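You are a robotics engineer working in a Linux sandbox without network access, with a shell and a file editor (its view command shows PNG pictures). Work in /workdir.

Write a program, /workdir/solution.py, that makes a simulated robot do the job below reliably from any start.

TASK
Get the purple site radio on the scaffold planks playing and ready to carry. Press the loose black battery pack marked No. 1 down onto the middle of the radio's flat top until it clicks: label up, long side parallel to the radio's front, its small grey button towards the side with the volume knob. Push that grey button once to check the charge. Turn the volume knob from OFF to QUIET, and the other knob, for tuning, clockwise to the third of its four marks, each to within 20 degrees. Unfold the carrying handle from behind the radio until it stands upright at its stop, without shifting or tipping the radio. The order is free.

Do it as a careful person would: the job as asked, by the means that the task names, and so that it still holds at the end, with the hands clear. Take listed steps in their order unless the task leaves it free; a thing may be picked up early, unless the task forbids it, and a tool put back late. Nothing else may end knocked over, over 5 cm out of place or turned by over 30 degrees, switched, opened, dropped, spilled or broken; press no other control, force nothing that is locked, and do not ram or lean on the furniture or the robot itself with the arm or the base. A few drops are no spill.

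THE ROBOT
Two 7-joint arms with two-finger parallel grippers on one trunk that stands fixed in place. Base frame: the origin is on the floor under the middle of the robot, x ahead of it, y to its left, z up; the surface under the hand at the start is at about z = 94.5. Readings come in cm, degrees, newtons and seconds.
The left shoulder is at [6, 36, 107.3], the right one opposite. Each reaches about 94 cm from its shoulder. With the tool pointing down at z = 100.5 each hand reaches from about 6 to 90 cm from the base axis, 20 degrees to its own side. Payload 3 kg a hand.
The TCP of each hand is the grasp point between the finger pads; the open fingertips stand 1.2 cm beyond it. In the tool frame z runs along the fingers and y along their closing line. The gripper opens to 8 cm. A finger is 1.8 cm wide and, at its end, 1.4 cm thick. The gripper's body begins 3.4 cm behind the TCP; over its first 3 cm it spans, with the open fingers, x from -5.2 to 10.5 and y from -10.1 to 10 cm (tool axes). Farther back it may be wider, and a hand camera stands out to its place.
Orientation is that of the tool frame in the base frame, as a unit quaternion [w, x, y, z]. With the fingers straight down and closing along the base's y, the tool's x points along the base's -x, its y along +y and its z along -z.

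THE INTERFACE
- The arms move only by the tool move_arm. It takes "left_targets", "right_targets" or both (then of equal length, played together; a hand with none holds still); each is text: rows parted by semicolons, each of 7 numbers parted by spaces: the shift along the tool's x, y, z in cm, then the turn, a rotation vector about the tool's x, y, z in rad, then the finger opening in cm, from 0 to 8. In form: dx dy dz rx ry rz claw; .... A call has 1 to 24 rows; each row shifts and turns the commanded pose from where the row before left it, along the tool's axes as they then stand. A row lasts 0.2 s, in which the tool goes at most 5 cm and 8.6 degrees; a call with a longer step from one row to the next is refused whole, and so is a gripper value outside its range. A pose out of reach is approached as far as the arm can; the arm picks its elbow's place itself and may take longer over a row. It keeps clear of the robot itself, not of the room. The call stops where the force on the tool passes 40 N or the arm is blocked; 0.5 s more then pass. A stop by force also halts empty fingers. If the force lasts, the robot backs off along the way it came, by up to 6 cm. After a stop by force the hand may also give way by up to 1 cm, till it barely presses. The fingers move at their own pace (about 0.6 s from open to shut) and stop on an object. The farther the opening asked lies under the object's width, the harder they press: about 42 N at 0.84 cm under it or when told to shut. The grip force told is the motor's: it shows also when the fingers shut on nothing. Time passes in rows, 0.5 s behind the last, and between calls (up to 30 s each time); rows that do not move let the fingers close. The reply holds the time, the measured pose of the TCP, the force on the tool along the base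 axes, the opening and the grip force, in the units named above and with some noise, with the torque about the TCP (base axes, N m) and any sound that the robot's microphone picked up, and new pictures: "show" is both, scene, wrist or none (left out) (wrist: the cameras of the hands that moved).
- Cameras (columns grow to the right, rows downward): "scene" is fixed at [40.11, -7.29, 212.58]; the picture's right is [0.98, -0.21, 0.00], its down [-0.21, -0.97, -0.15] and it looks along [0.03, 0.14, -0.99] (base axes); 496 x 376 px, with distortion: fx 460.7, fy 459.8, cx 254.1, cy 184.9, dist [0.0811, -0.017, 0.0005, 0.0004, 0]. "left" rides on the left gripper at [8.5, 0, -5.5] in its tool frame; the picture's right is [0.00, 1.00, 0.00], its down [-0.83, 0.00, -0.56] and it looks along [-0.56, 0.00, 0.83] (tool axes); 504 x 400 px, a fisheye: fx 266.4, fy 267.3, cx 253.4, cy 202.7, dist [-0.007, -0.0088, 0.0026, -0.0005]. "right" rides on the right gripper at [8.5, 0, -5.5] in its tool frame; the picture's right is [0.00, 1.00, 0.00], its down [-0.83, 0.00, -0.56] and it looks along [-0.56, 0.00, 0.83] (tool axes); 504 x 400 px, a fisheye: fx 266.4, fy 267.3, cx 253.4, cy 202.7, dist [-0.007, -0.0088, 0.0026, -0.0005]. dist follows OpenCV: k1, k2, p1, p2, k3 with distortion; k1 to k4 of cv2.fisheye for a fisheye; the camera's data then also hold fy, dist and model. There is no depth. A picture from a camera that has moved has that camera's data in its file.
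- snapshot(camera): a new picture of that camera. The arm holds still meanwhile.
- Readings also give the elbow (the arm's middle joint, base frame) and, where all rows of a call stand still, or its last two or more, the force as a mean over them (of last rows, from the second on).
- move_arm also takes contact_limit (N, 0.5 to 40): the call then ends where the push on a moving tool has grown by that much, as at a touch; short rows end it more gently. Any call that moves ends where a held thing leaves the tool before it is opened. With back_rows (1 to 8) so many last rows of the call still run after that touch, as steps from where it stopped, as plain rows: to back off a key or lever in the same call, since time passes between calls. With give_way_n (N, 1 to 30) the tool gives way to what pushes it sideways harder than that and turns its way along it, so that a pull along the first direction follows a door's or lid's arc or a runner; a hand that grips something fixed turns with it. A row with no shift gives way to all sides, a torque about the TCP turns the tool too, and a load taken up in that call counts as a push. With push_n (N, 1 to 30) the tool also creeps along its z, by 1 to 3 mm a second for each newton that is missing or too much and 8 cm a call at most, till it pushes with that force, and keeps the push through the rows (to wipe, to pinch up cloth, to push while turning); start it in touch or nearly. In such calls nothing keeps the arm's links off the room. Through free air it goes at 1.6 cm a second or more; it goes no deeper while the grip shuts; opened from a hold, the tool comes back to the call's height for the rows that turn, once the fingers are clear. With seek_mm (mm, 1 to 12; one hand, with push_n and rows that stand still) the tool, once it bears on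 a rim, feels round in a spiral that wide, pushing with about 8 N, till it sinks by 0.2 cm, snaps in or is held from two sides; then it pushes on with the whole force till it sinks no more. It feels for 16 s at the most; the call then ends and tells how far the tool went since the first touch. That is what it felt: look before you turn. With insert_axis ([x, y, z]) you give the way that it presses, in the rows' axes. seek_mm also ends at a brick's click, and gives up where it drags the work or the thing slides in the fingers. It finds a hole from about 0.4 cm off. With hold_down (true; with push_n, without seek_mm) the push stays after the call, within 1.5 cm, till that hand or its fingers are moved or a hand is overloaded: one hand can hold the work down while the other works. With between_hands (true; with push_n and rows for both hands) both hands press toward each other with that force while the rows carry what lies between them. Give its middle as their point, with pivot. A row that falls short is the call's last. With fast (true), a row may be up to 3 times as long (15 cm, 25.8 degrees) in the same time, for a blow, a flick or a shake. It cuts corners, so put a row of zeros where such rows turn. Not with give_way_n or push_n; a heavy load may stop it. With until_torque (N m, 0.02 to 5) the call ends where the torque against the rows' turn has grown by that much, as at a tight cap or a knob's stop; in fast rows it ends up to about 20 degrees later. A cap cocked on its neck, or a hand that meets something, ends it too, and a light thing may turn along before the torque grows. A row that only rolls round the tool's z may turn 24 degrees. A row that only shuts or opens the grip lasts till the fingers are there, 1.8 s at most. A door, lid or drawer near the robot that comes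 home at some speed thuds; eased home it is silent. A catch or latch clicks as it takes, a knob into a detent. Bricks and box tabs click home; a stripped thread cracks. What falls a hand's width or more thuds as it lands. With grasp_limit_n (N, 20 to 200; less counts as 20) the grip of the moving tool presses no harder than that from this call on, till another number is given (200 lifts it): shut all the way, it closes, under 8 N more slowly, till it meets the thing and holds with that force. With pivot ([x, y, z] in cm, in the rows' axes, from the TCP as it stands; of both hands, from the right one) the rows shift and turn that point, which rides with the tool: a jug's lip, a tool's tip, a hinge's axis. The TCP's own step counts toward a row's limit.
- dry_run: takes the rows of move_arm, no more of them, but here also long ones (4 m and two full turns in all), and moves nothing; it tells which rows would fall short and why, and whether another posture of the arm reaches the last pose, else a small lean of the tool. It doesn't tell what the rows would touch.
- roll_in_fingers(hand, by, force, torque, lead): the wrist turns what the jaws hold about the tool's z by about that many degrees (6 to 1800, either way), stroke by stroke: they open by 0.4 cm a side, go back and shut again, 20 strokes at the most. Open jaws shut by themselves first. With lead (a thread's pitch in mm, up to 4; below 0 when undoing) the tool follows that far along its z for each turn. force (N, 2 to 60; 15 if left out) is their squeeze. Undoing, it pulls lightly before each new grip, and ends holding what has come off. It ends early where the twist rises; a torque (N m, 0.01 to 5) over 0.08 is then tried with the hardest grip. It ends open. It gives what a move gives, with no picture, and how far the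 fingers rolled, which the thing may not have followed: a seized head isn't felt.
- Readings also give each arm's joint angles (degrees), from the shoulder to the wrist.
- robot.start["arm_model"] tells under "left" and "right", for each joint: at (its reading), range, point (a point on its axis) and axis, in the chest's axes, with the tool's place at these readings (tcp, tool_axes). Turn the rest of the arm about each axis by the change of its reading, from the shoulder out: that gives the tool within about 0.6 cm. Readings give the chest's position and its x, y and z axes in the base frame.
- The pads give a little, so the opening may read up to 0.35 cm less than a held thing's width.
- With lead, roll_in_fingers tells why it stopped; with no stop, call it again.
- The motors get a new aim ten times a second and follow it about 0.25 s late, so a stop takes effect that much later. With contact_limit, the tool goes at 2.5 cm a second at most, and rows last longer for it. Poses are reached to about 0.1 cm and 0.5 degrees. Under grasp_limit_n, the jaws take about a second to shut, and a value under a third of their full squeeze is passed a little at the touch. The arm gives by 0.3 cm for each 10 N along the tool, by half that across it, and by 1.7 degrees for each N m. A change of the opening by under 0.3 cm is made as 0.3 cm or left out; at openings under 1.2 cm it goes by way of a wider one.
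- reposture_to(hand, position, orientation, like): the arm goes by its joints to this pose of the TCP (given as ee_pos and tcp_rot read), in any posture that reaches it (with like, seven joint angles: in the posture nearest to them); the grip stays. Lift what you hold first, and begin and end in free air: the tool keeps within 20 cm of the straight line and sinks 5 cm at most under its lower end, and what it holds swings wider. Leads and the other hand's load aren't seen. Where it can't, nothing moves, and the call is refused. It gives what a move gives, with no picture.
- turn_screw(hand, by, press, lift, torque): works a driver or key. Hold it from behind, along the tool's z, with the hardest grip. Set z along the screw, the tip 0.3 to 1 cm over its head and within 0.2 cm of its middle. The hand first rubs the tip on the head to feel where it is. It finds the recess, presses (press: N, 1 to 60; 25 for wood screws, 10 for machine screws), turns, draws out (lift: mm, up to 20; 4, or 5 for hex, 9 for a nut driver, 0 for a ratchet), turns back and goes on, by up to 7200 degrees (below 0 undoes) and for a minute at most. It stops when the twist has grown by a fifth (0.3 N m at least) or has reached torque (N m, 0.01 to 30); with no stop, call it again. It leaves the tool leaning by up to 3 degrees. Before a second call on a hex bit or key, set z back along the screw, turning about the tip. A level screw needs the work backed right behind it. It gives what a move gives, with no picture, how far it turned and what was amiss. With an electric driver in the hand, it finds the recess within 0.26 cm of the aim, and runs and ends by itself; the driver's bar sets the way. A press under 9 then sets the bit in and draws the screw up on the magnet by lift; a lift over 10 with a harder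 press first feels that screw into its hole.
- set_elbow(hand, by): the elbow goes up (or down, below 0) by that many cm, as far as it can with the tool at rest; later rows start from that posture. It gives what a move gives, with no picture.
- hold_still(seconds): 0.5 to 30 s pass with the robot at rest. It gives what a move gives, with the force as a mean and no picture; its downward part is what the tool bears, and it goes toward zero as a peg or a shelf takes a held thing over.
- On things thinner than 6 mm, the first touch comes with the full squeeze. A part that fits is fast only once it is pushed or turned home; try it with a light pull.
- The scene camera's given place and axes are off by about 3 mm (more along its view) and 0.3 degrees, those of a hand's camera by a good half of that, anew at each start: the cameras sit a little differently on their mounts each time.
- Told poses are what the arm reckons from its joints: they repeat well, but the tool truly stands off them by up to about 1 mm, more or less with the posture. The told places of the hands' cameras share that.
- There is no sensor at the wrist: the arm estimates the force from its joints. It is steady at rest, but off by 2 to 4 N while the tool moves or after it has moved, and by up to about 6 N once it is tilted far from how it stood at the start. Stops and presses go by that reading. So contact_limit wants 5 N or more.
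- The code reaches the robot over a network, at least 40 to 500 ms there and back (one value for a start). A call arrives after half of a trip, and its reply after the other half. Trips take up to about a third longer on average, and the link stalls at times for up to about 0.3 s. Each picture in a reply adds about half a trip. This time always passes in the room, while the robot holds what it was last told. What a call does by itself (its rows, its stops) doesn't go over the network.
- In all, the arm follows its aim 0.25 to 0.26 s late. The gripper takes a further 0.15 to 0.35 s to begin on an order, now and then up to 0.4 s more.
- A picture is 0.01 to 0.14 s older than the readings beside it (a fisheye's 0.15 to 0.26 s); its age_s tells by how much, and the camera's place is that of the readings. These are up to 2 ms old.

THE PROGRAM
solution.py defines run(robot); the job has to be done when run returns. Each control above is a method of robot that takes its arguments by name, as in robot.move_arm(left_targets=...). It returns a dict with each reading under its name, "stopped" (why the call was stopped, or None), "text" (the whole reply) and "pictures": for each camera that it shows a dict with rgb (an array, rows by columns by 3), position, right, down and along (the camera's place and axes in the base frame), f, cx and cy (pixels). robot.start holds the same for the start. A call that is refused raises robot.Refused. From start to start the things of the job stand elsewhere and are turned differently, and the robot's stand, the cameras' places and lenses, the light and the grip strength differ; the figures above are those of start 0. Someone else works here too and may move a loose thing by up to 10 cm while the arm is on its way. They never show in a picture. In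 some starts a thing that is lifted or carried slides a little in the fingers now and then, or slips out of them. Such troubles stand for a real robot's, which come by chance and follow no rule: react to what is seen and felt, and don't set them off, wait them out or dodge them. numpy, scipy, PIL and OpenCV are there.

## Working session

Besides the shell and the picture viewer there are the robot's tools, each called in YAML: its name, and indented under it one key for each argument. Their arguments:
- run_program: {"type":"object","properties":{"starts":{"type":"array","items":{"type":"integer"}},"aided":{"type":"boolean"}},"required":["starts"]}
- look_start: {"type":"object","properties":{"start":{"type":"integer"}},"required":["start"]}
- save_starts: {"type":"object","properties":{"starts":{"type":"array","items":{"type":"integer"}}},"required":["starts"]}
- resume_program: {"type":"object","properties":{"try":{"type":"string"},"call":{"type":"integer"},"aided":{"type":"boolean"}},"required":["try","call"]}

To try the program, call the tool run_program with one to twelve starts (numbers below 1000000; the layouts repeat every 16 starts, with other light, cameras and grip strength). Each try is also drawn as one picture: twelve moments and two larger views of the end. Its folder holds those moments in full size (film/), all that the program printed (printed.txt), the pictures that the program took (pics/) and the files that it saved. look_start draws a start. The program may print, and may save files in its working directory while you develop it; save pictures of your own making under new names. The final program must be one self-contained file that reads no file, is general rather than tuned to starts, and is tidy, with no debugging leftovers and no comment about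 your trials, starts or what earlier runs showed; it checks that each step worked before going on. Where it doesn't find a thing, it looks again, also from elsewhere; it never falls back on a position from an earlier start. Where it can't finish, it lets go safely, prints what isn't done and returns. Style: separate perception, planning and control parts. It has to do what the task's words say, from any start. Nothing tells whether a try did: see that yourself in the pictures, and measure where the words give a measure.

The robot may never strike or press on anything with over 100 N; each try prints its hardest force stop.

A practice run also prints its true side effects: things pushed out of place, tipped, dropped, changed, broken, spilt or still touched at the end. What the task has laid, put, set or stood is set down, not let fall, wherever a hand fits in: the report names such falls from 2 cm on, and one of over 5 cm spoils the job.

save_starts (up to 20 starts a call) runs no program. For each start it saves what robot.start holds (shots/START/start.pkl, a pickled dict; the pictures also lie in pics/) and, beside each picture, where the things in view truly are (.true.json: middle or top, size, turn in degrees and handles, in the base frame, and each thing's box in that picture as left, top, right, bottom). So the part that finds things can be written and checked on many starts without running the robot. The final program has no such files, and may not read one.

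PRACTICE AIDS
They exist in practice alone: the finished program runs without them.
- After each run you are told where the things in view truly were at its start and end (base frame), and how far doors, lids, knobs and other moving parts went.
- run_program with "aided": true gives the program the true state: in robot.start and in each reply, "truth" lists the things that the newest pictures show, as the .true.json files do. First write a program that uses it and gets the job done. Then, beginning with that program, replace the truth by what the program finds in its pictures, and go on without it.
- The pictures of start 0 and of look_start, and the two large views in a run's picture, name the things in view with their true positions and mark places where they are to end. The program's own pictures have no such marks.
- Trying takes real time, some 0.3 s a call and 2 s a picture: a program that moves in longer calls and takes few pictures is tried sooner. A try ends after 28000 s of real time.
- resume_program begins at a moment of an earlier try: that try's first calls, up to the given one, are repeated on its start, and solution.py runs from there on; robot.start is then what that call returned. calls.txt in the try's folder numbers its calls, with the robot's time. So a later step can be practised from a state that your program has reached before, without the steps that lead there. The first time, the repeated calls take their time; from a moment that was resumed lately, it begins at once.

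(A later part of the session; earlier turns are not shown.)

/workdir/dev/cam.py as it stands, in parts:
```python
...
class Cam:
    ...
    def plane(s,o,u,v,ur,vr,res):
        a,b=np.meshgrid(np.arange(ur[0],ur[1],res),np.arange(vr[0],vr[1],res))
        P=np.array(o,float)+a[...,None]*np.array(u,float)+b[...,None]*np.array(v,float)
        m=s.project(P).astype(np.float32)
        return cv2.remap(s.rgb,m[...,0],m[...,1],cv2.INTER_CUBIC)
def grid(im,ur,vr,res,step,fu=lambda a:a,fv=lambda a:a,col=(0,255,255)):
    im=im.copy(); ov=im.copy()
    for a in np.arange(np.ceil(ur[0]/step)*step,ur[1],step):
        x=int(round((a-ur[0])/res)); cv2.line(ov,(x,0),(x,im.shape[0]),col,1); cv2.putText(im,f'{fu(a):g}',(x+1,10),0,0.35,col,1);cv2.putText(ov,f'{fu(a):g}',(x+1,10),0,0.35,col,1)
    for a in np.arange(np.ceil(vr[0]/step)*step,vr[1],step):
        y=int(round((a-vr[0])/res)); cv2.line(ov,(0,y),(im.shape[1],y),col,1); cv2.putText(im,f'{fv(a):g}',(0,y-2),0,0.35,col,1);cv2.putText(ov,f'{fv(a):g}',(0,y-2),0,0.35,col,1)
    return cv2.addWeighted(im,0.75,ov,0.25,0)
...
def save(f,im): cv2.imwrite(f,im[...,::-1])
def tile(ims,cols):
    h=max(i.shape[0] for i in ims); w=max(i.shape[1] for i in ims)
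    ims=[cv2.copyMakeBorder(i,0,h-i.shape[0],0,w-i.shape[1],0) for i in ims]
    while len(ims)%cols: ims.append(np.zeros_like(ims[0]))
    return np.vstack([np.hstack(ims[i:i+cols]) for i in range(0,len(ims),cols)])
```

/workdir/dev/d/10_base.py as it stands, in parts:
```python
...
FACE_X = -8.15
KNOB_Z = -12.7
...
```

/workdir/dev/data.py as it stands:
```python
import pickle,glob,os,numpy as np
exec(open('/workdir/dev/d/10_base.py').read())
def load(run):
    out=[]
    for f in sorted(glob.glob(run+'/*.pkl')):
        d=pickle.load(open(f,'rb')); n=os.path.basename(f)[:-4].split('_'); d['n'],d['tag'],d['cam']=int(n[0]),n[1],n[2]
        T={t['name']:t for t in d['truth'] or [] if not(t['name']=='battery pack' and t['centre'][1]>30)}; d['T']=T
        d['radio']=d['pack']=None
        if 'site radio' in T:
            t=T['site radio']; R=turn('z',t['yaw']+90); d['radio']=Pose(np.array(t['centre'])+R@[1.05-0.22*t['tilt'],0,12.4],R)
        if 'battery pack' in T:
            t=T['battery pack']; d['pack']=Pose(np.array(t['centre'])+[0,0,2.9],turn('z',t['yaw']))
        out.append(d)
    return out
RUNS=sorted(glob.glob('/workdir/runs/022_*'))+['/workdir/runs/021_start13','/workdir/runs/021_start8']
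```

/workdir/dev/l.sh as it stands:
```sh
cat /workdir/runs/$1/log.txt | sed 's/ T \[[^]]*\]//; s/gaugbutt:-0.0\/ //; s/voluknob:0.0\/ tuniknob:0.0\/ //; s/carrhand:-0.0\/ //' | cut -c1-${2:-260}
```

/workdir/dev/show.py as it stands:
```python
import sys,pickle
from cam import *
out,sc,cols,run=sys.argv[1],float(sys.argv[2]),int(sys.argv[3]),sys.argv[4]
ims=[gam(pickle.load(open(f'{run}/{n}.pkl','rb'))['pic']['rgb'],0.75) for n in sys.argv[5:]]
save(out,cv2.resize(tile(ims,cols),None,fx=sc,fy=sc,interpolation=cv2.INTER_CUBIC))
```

View /tmp/a.png

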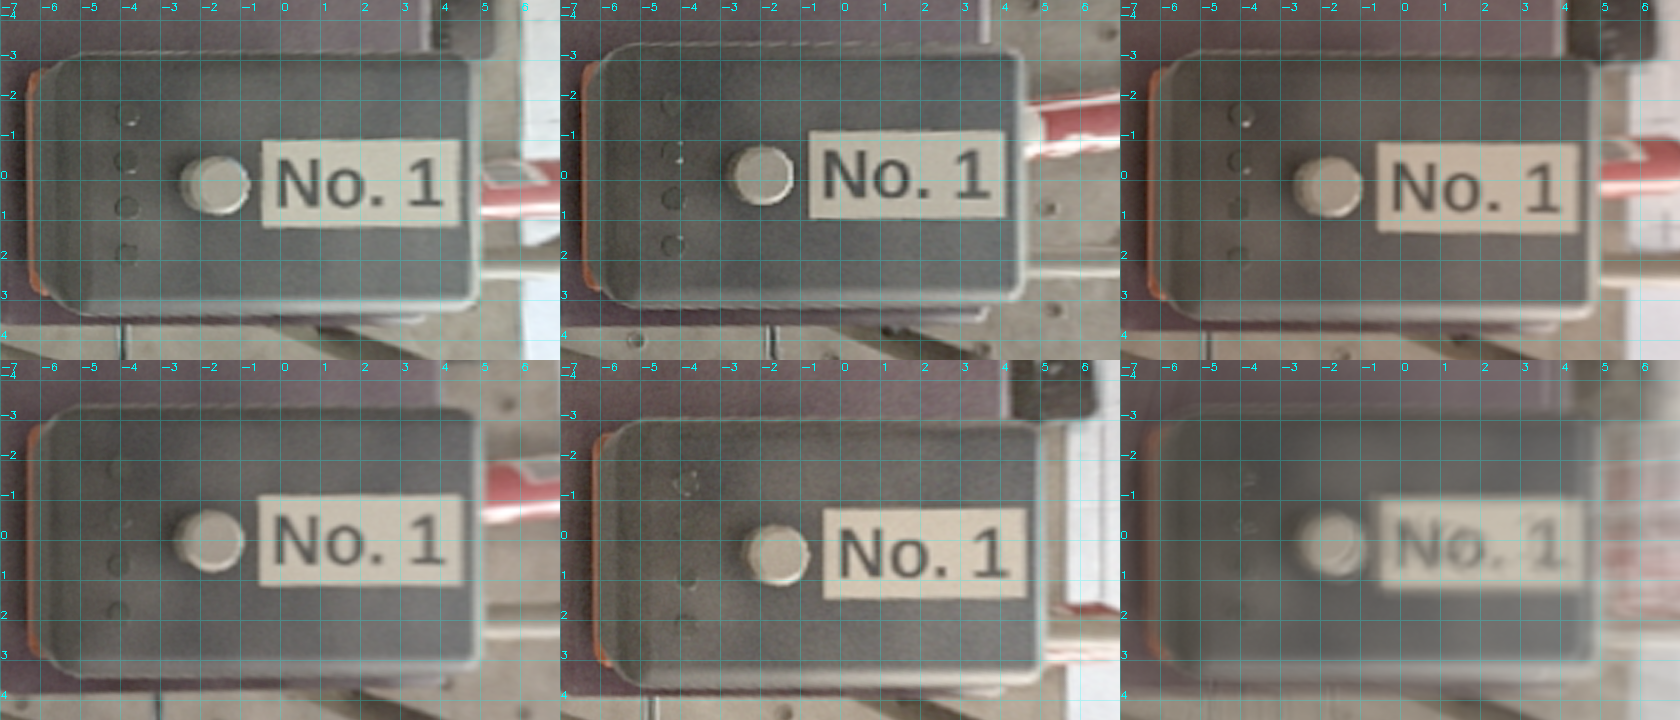

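View /tmp/b.png

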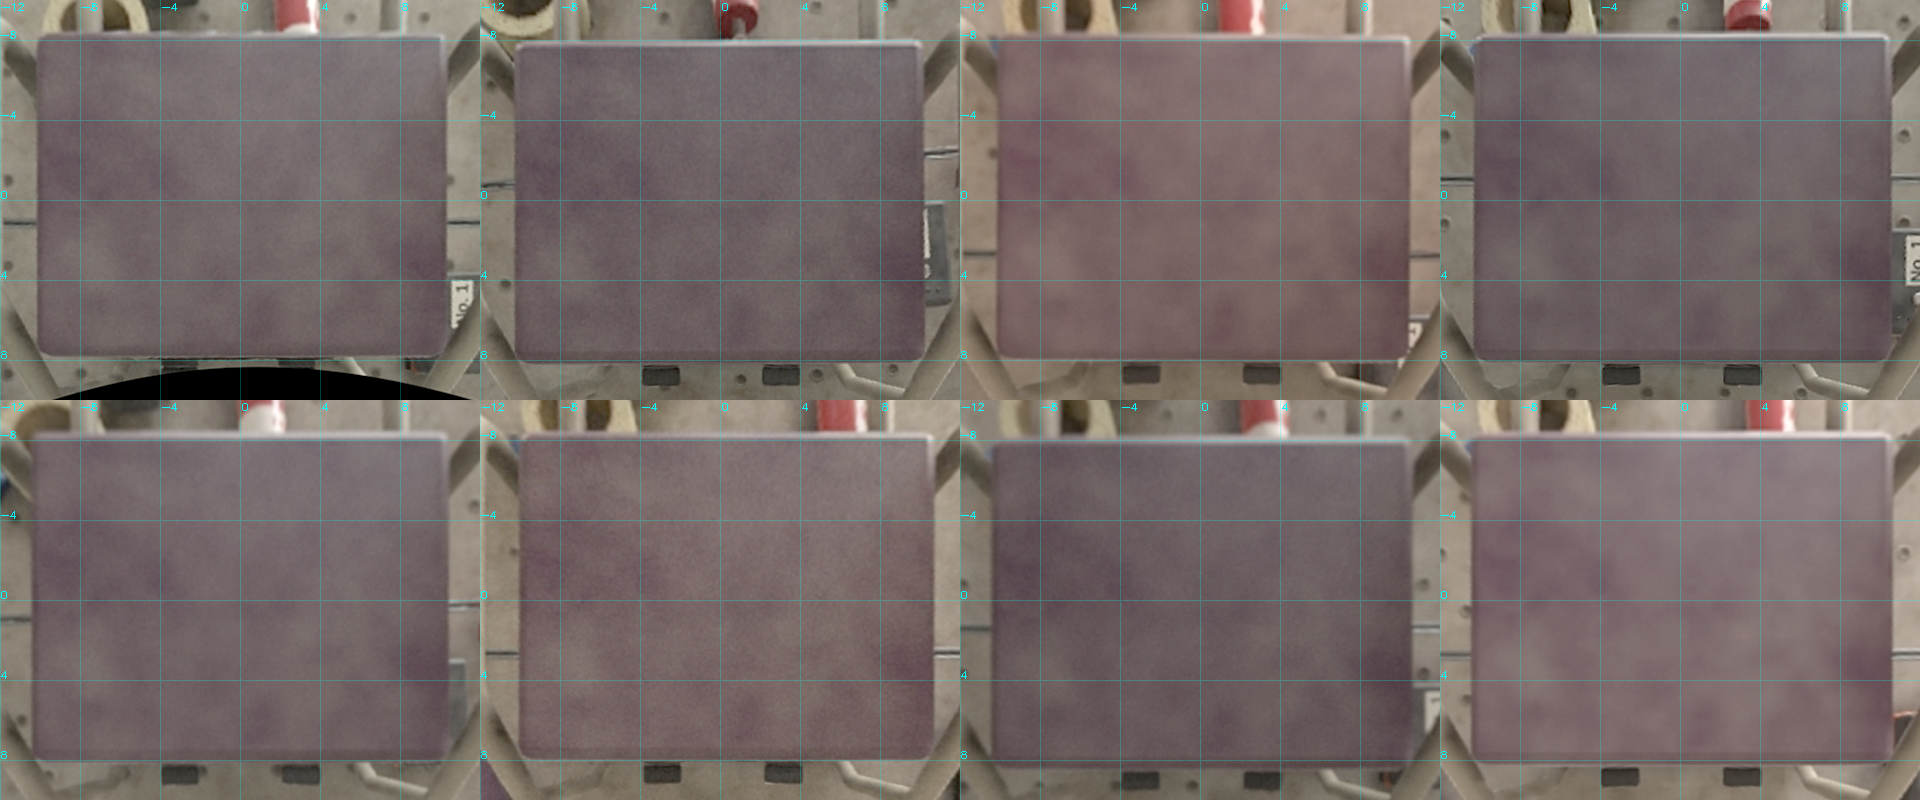

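```bash
cd /workdir/dev; cat > t11.py <<'EOF'
from data import *; from cam import *
def purple(rgb):
    L=np.log(cv2.GaussianBlur(rgb.astype(np.float32),(0,0),0.8)+12)
    return 0.6*L[...,2]+0.4*L[...,0]-L[...,1]
ims=[]
for r in (RUNS[1],RUNS[2],RUNS[4],RUNS[7]):
    D=load(r)
    for d in (D[0],D[1],D[2],[d for d in D if d['tag']=='seated'][0]):
        p=purple(d['pic']['rgb']); ims.append(np.repeat(np.clip(100+p*700,0,255).astype(np.uint8)[...,None],3,2))
save('/tmp/a.png',cv2.resize(tile(ims,4),None,fx=0.9,fy=0.9))
EOF
python t11.py;  python show.py /tmp/b.png 0.95 4 ../runs/022_start102 $(ls ../runs/022_start102/*.pkl | xargs -n1 basename | sed 's/.pkl//' | sed -n '18,32p')
```

```text
(no output)
```

View /tmp/a.png

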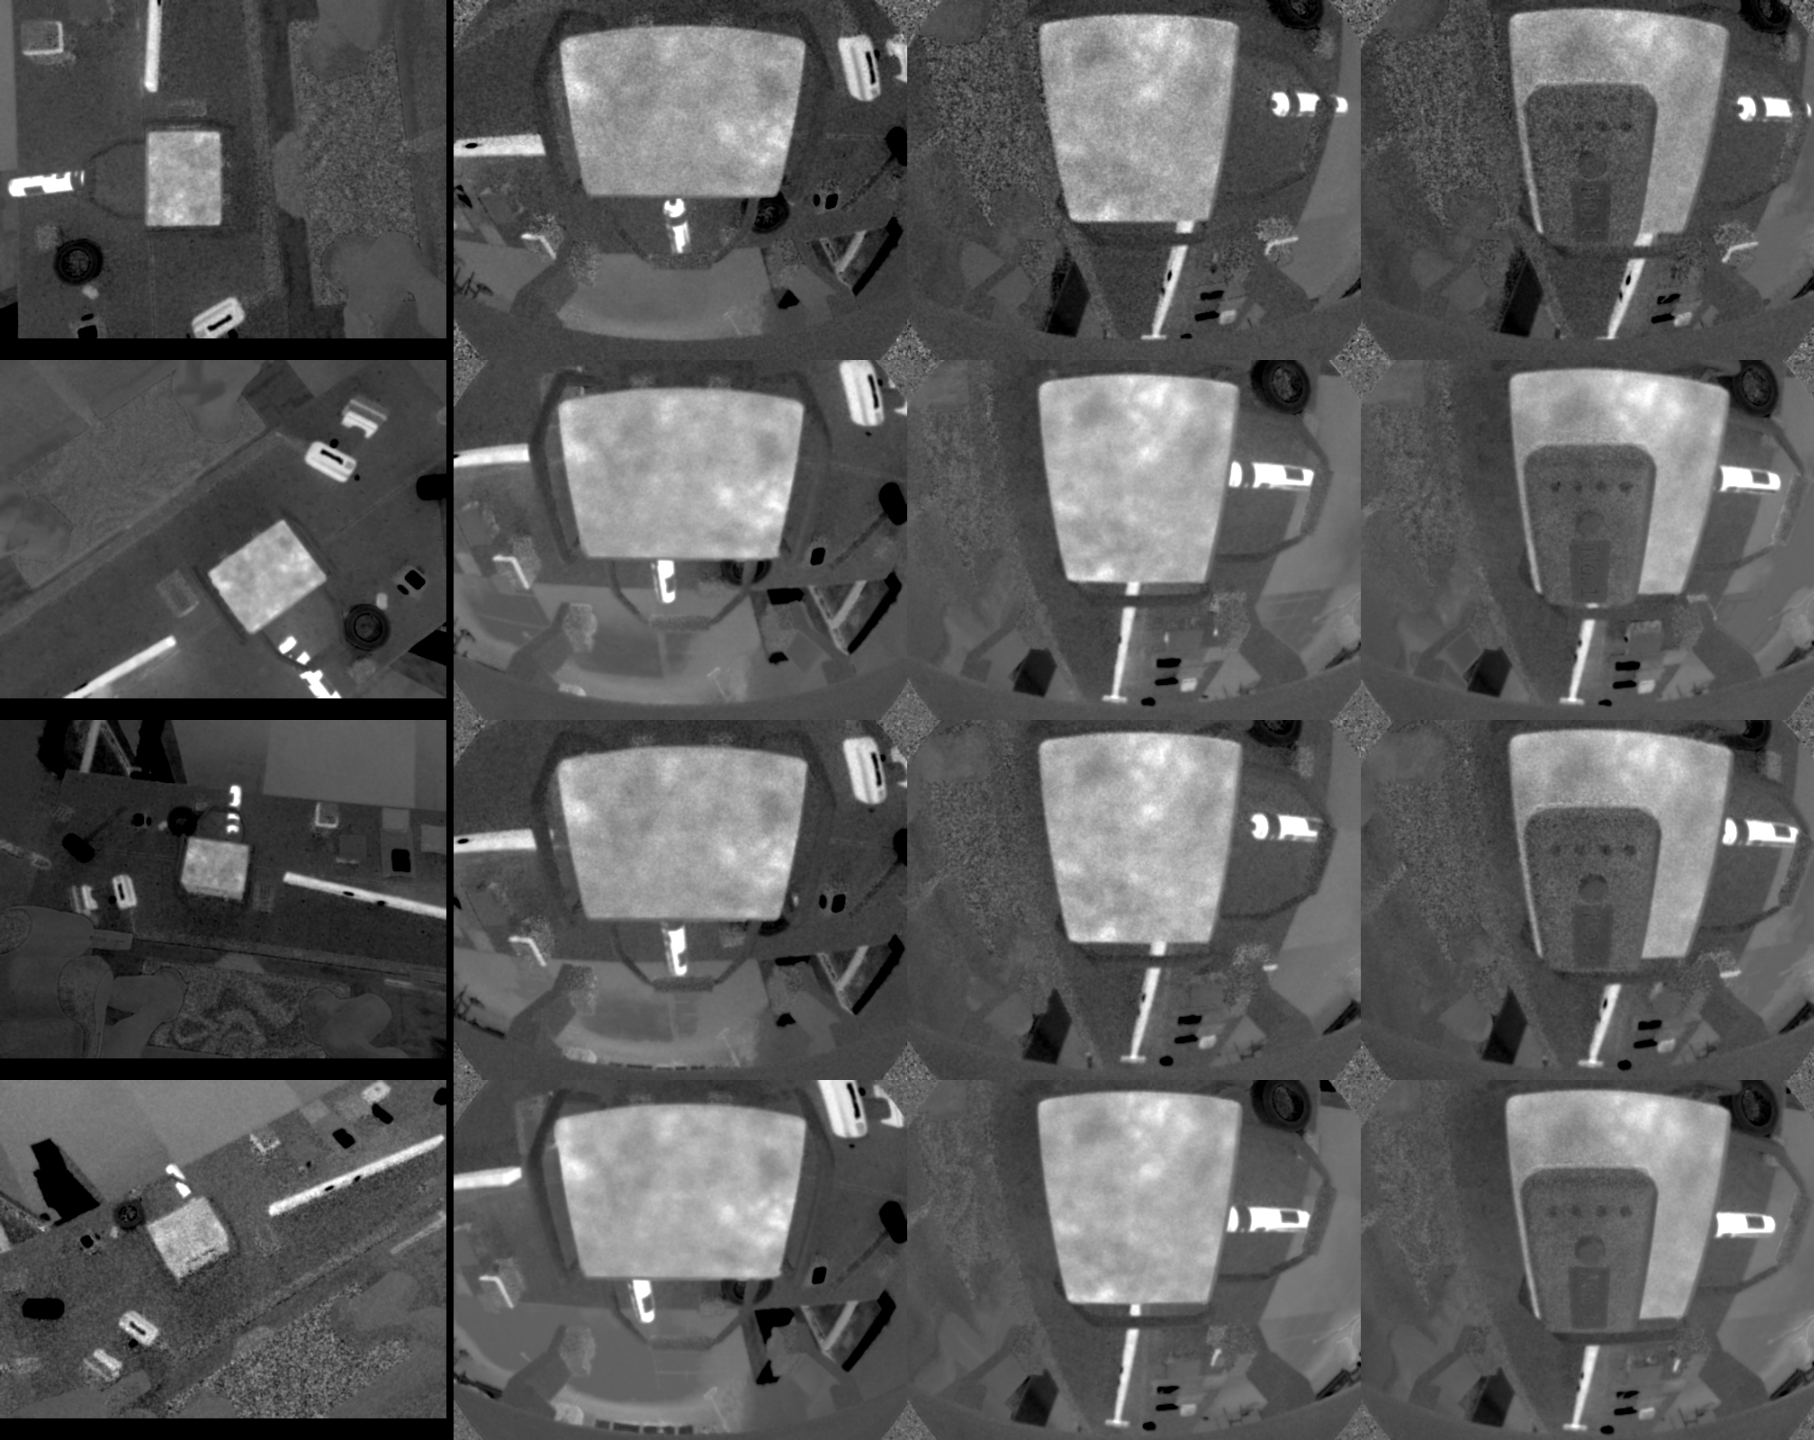

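View /tmp/b.png

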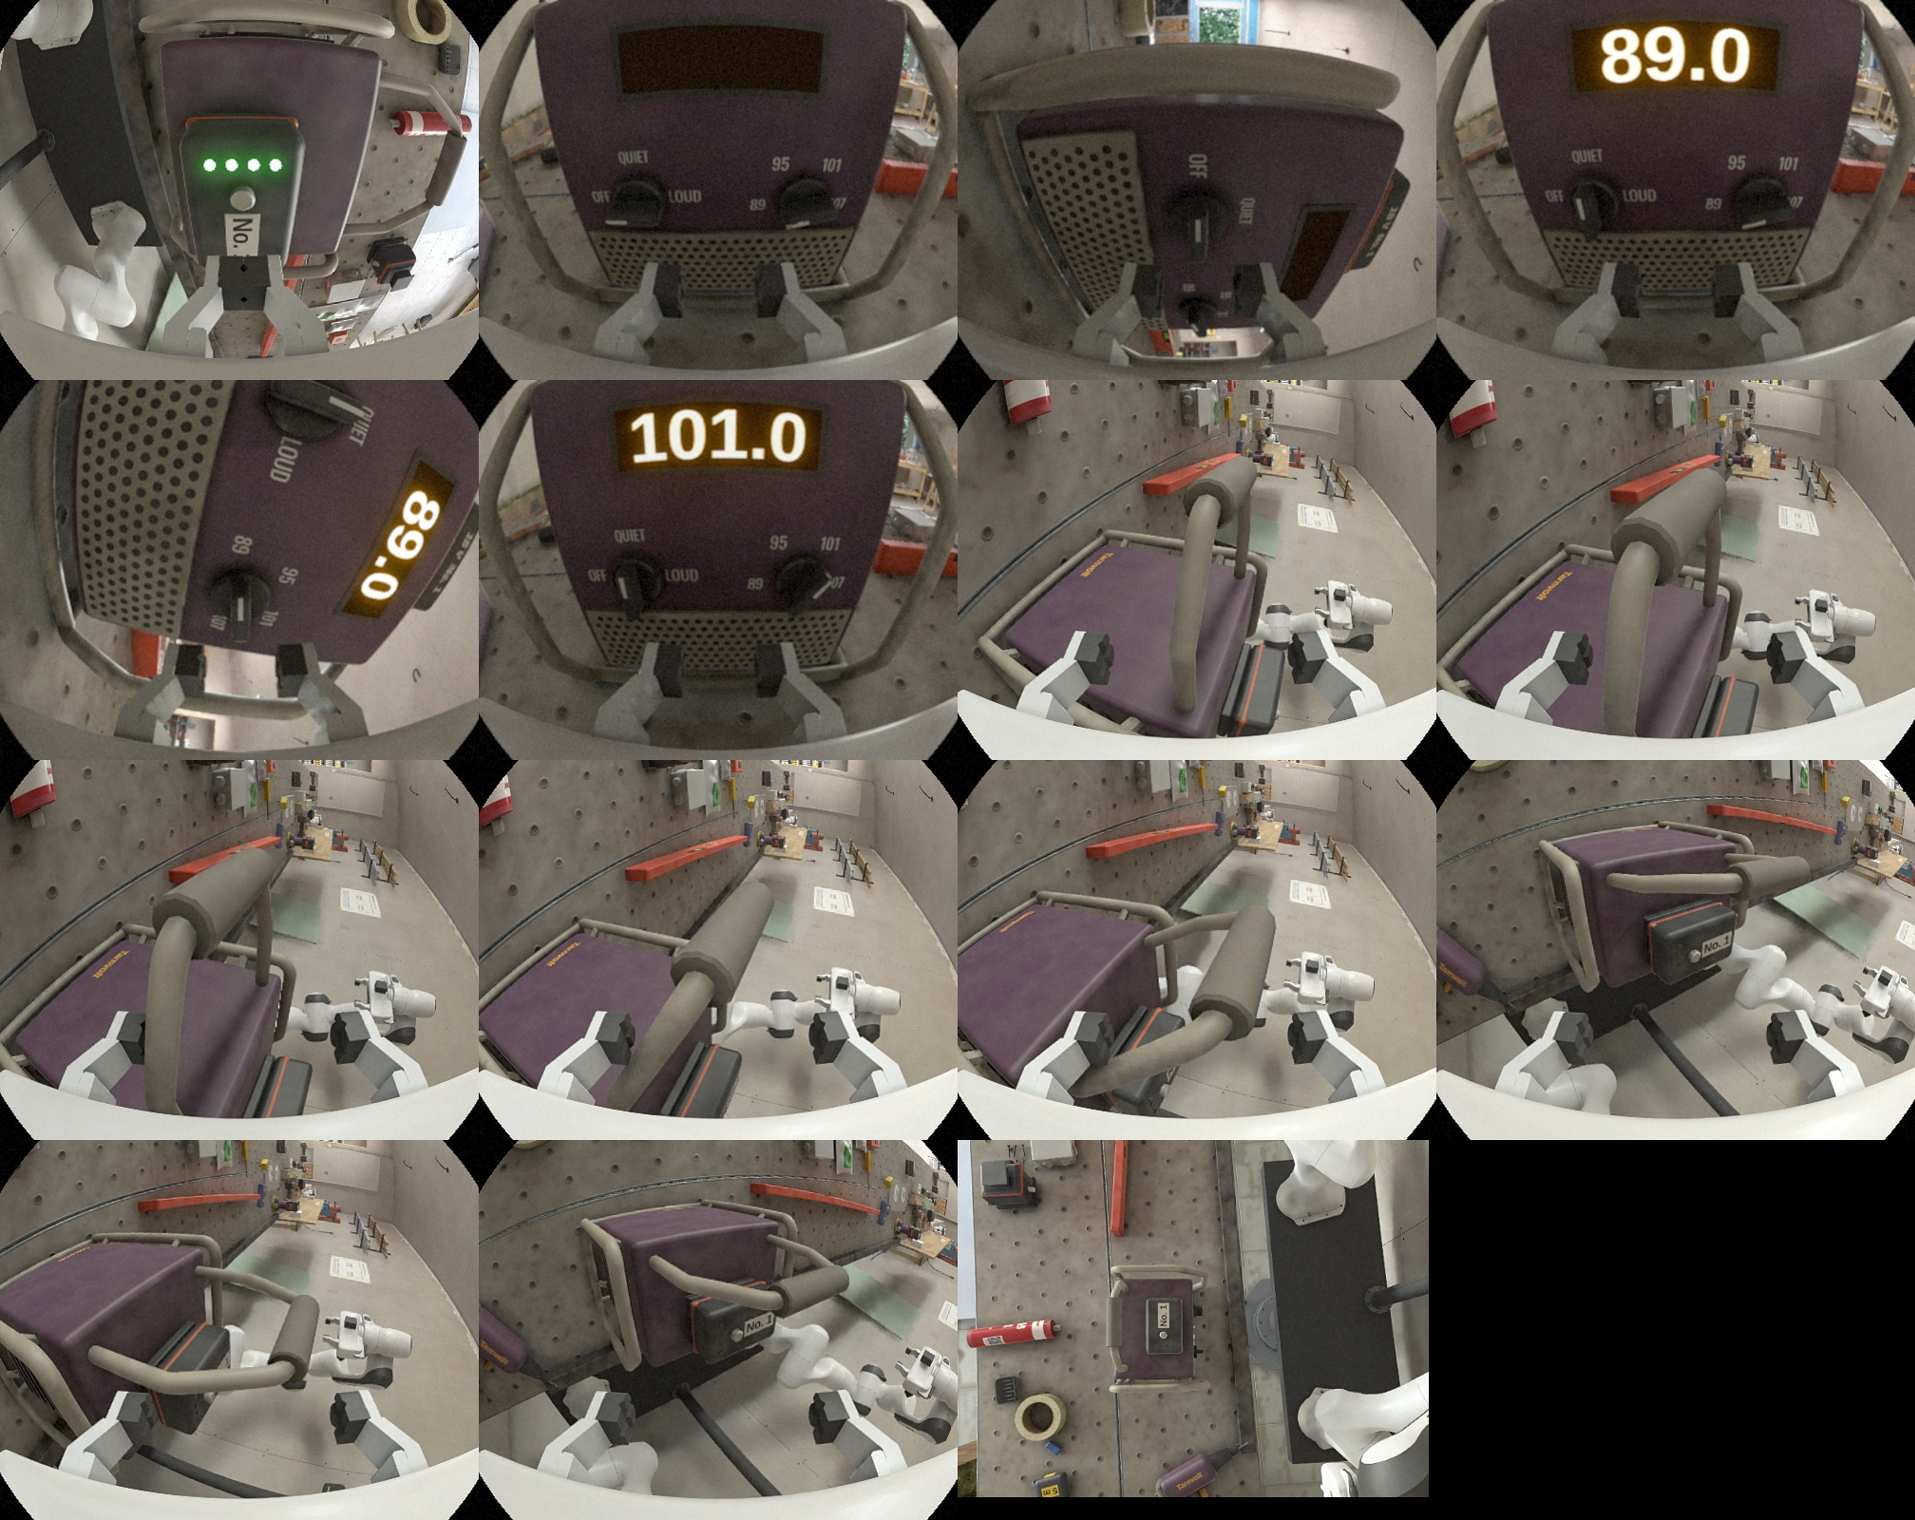

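```bash
cd /workdir/dev; cat > t12.py <<'EOF'
from data import *; from cam import *
def purple(rgb):
    L=np.log(cv2.GaussianBlur(rgb.astype(np.float32),(0,0),1.2)+12)
    return 0.6*L[...,2]+0.4*L[...,0]-L[...,1]
acc=[];pp=[];kn=[];kt=[]
for r in RUNS:
    D=load(r); F=[d for d in D if d['tag']=='front']; K=[d for d in D if d['tag']=='knob']
    if len(F)<3: continue
    d=F[0]; c=Cam(d['pic']); P=d['radio']
    a=(P@[FACE_X,0,0],-P.rot[:,1],-P.rot[:,2],(-13,13),(-1,22),0.04)
    acc.append(c.plane(*a)); c.rgb=np.repeat(np.clip(100+purple(c.rgb)*700,0,255).astype(np.uint8)[...,None],3,2); pp.append(c.plane(*a))
    for d,l in ((K[0],kn),(F[1],kt)):
        c=Cam(d['pic']); l.append(c.plane(P@[FACE_X-3.0,5,KNOB_Z],-P.rot[:,1],-P.rot[:,2],(-3,3),(-3,3),0.02))
g=lambda a:grid(a,(-13,13),(-1,22),0.04,2)
save('/tmp/a.png',np.vstack([tile([g(gam(np.mean(acc,0),0.5)),g(np.mean(pp,0).astype(np.uint8)),g(pp[1])],3)[:,:1800],tile([grid(gam(x,0.6),(-3,3),(-3,3),0.02,1) for x in (kn[0],kn[1],np.mean(kn,0),kt[0],kt[1],np.mean(kt,0))],6)]))
EOF
python t12.py; sh l.sh 022_start102 200 | tail -42 | cut -c1-190 | sed 's/ q \[.*\]//'
```

```text
r 5  > 180.8 [37.18, 8.61, 107.97] F [0.9, 0.3, -0.7] w 3.01  
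snap 22 front siteradi:[51.2, 7.6, 108.3]-94.0/0 voluknob:90.1/ tuniknob:139.7/ battpack:[50.1, 7.7, 123.6]-94.0/0
r 17  > 186.4 [29.95, -20.14, 135.0] F [0.7, 0.8, 2.4] w 3.01  
r 25  > 191.8 [23.98, -41.97, 139.95] F [-1.0, -0.6, -1.0] w 8.01  
r 25  > 192.7 [24.0, -41.97, 139.98] F [0.5, -1.3, 0.9] w 8.01  
l 25  > 198.3 [62.62, 22.91, 134.01] F [-0.7, 0.6, -0.8] w 7.98  
l 25  > 199.2 [62.58, 22.89, 130.73] F [-1.7, 0.9, 0.3] w 7.98  
l 9  > 202.4 [70.52, 16.83, 120.57] F [-1.7, -0.1, -1.4] w 7.98  
snap 23 handle0 siteradi:[51.2, 7.6, 108.3]-94.0/0 voluknob:90.1/ tuniknob:139.7/ battpack:[50.1, 7.7, 123.6]-94.0/0
l 5 {'contact_limit': 8} > 207.1 [70.37, 11.97, 120.59] F [-1.0, -0.8, -2.4] w 7.98  
snap 24 handle0b siteradi:[51.2, 7.6, 108.3]-94.0/0 voluknob:90.1/ tuniknob:139.7/ battpack:[50.1, 7.7, 123.6]-94.0/0
l 3  > 209.7 [70.24, 11.88, 121.68] F [-2.7, -1.1, -5.3] w 8.01  
snap 25 handle0 siteradi:[51.2, 7.6, 108.3]-94.0/0 voluknob:90.1/ tuniknob:139.7/ carrhand:0.1/ battpack:[50.0, 7.7, 123.6]-94.0/0
l 4  > 212.5 [70.76, 11.96, 123.82] F [-1.9, 0.1, -6.5] w 8.01  
l 4  > 213.9 [70.8, 11.95, 125.66] F [-1.5, 1.8, -6.9] w 8.01  
l 4  > 215.3 [70.11, 11.96, 127.64] F [2.5, 1.0, -3.4] w 8.01  
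snap 26 handle30 siteradi:[51.0, 7.6, 108.3]-94.0/1 voluknob:90.1/ tuniknob:139.7/ carrhand:27.5/ battpack:[49.6, 7.7, 123.6]-94.0/1
l 4  > 218.2 [68.6, 12.01, 129.35] F [5.2, 1.0, -2.8] w 8.01  
l 4  > 219.6 [67.28, 12.15, 130.71] F [4.8, 1.6, -2.9] w 8.01  
l 4  > 221.1 [65.64, 12.18, 131.95] F [3.4, 2.7, -4.0] w 8.01  
snap 27 handle60 siteradi:[51.0, 7.6, 108.3]-94.0/1 voluknob:90.0/ tuniknob:139.7/ carrhand:59.2/ battpack:[49.6, 7.7, 123.6]-94.0/1
l 4  > 223.9 [64.06, 12.32, 132.87] F [2.8, 1.1, -4.7] w 8.01  
l 4  > 225.4 [62.09, 12.4, 133.6] F [3.2, -1.1, -2.6] w 8.01  
l 8  > 227.6 [63.6, 18.32, 133.15] F [-1.9, -1.8, -1.4] w 7.98  
l 5  > 229.4 [58.83, 21.2, 140.75] F [-0.1, -0.1, 0.1] w 7.98  
snap 28 handlehalf siteradi:[51.0, 7.6, 108.3]-94.0/1 voluknob:90.0/ tuniknob:139.7/ carrhand:79.0/ battpack:[49.6, 7.7, 123.6]-94.0/1
l 9  > 233.4 [63.89, 12.21, 132.86] F [-0.7, -0.7, -0.3] w 7.98  
l 9  > 235.8 [60.68, 12.56, 133.82] F [1.8, -2.8, 0.5] w 7.98  
l 3  > 237.1 [60.19, 12.66, 133.87] F [3.1, -2.5, -0.3] w 7.98  
l 3  > 238.3 [60.18, 12.66, 133.87] F [2.3, -2.3, 0.0] w 7.98  
l 2  > 239.3 [59.94, 12.65, 133.86] F [4.2, -2.3, -1.1] w 7.98  
l 3  > 240.6 [59.93, 12.65, 133.87] F [3.8, -2.0, -1.1] w 7.98  
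l 2  > 241.6 [59.78, 12.71, 133.84] F [8.3, -0.6, -0.3] w 7.98  
l 3  > 242.8 [59.78, 12.71, 133.84] F [8.9, -1.1, -0.5] w 7.98  
l 9  > 245.3 [61.33, 18.42, 133.84] F [0.9, -1.5, -1.1] w 7.98  
snap 29 handleup siteradi:[50.9, 7.6, 108.3]-94.0/1 voluknob:90.0/ tuniknob:139.7/ carrhand:90.0/ battpack:[49.5, 7.7, 123.6]-93.0/1
l 5  > 248.4 [58.63, 21.14, 140.66] F [-0.6, 0.2, -1.9] w 7.98  
snap 30 handleup2 siteradi:[50.9, 7.6, 108.3]-94.0/1 voluknob:90.0/ tuniknob:139.7/ carrhand:90.0/ battpack:[49.5, 7.7, 123.6]-93.0/1
l 4  > 251.2 [48.78, 33.22, 140.6] F [-0.8, 0.0, 0.6] w 7.98  
l 26  > 256.7 [25.07, 41.72, 140.13] F [0.8, 0.6, -0.2] w 7.98  
l 26  > 257.7 [24.06, 42.06, 140.11] F [-0.8, 0.6, -0.5] w 7.98  
snap 31 end siteradi:[50.9, 7.6, 108.3]-94.0/1 voluknob:90.0/ tuniknob:139.7/ carrhand:90.0/
```

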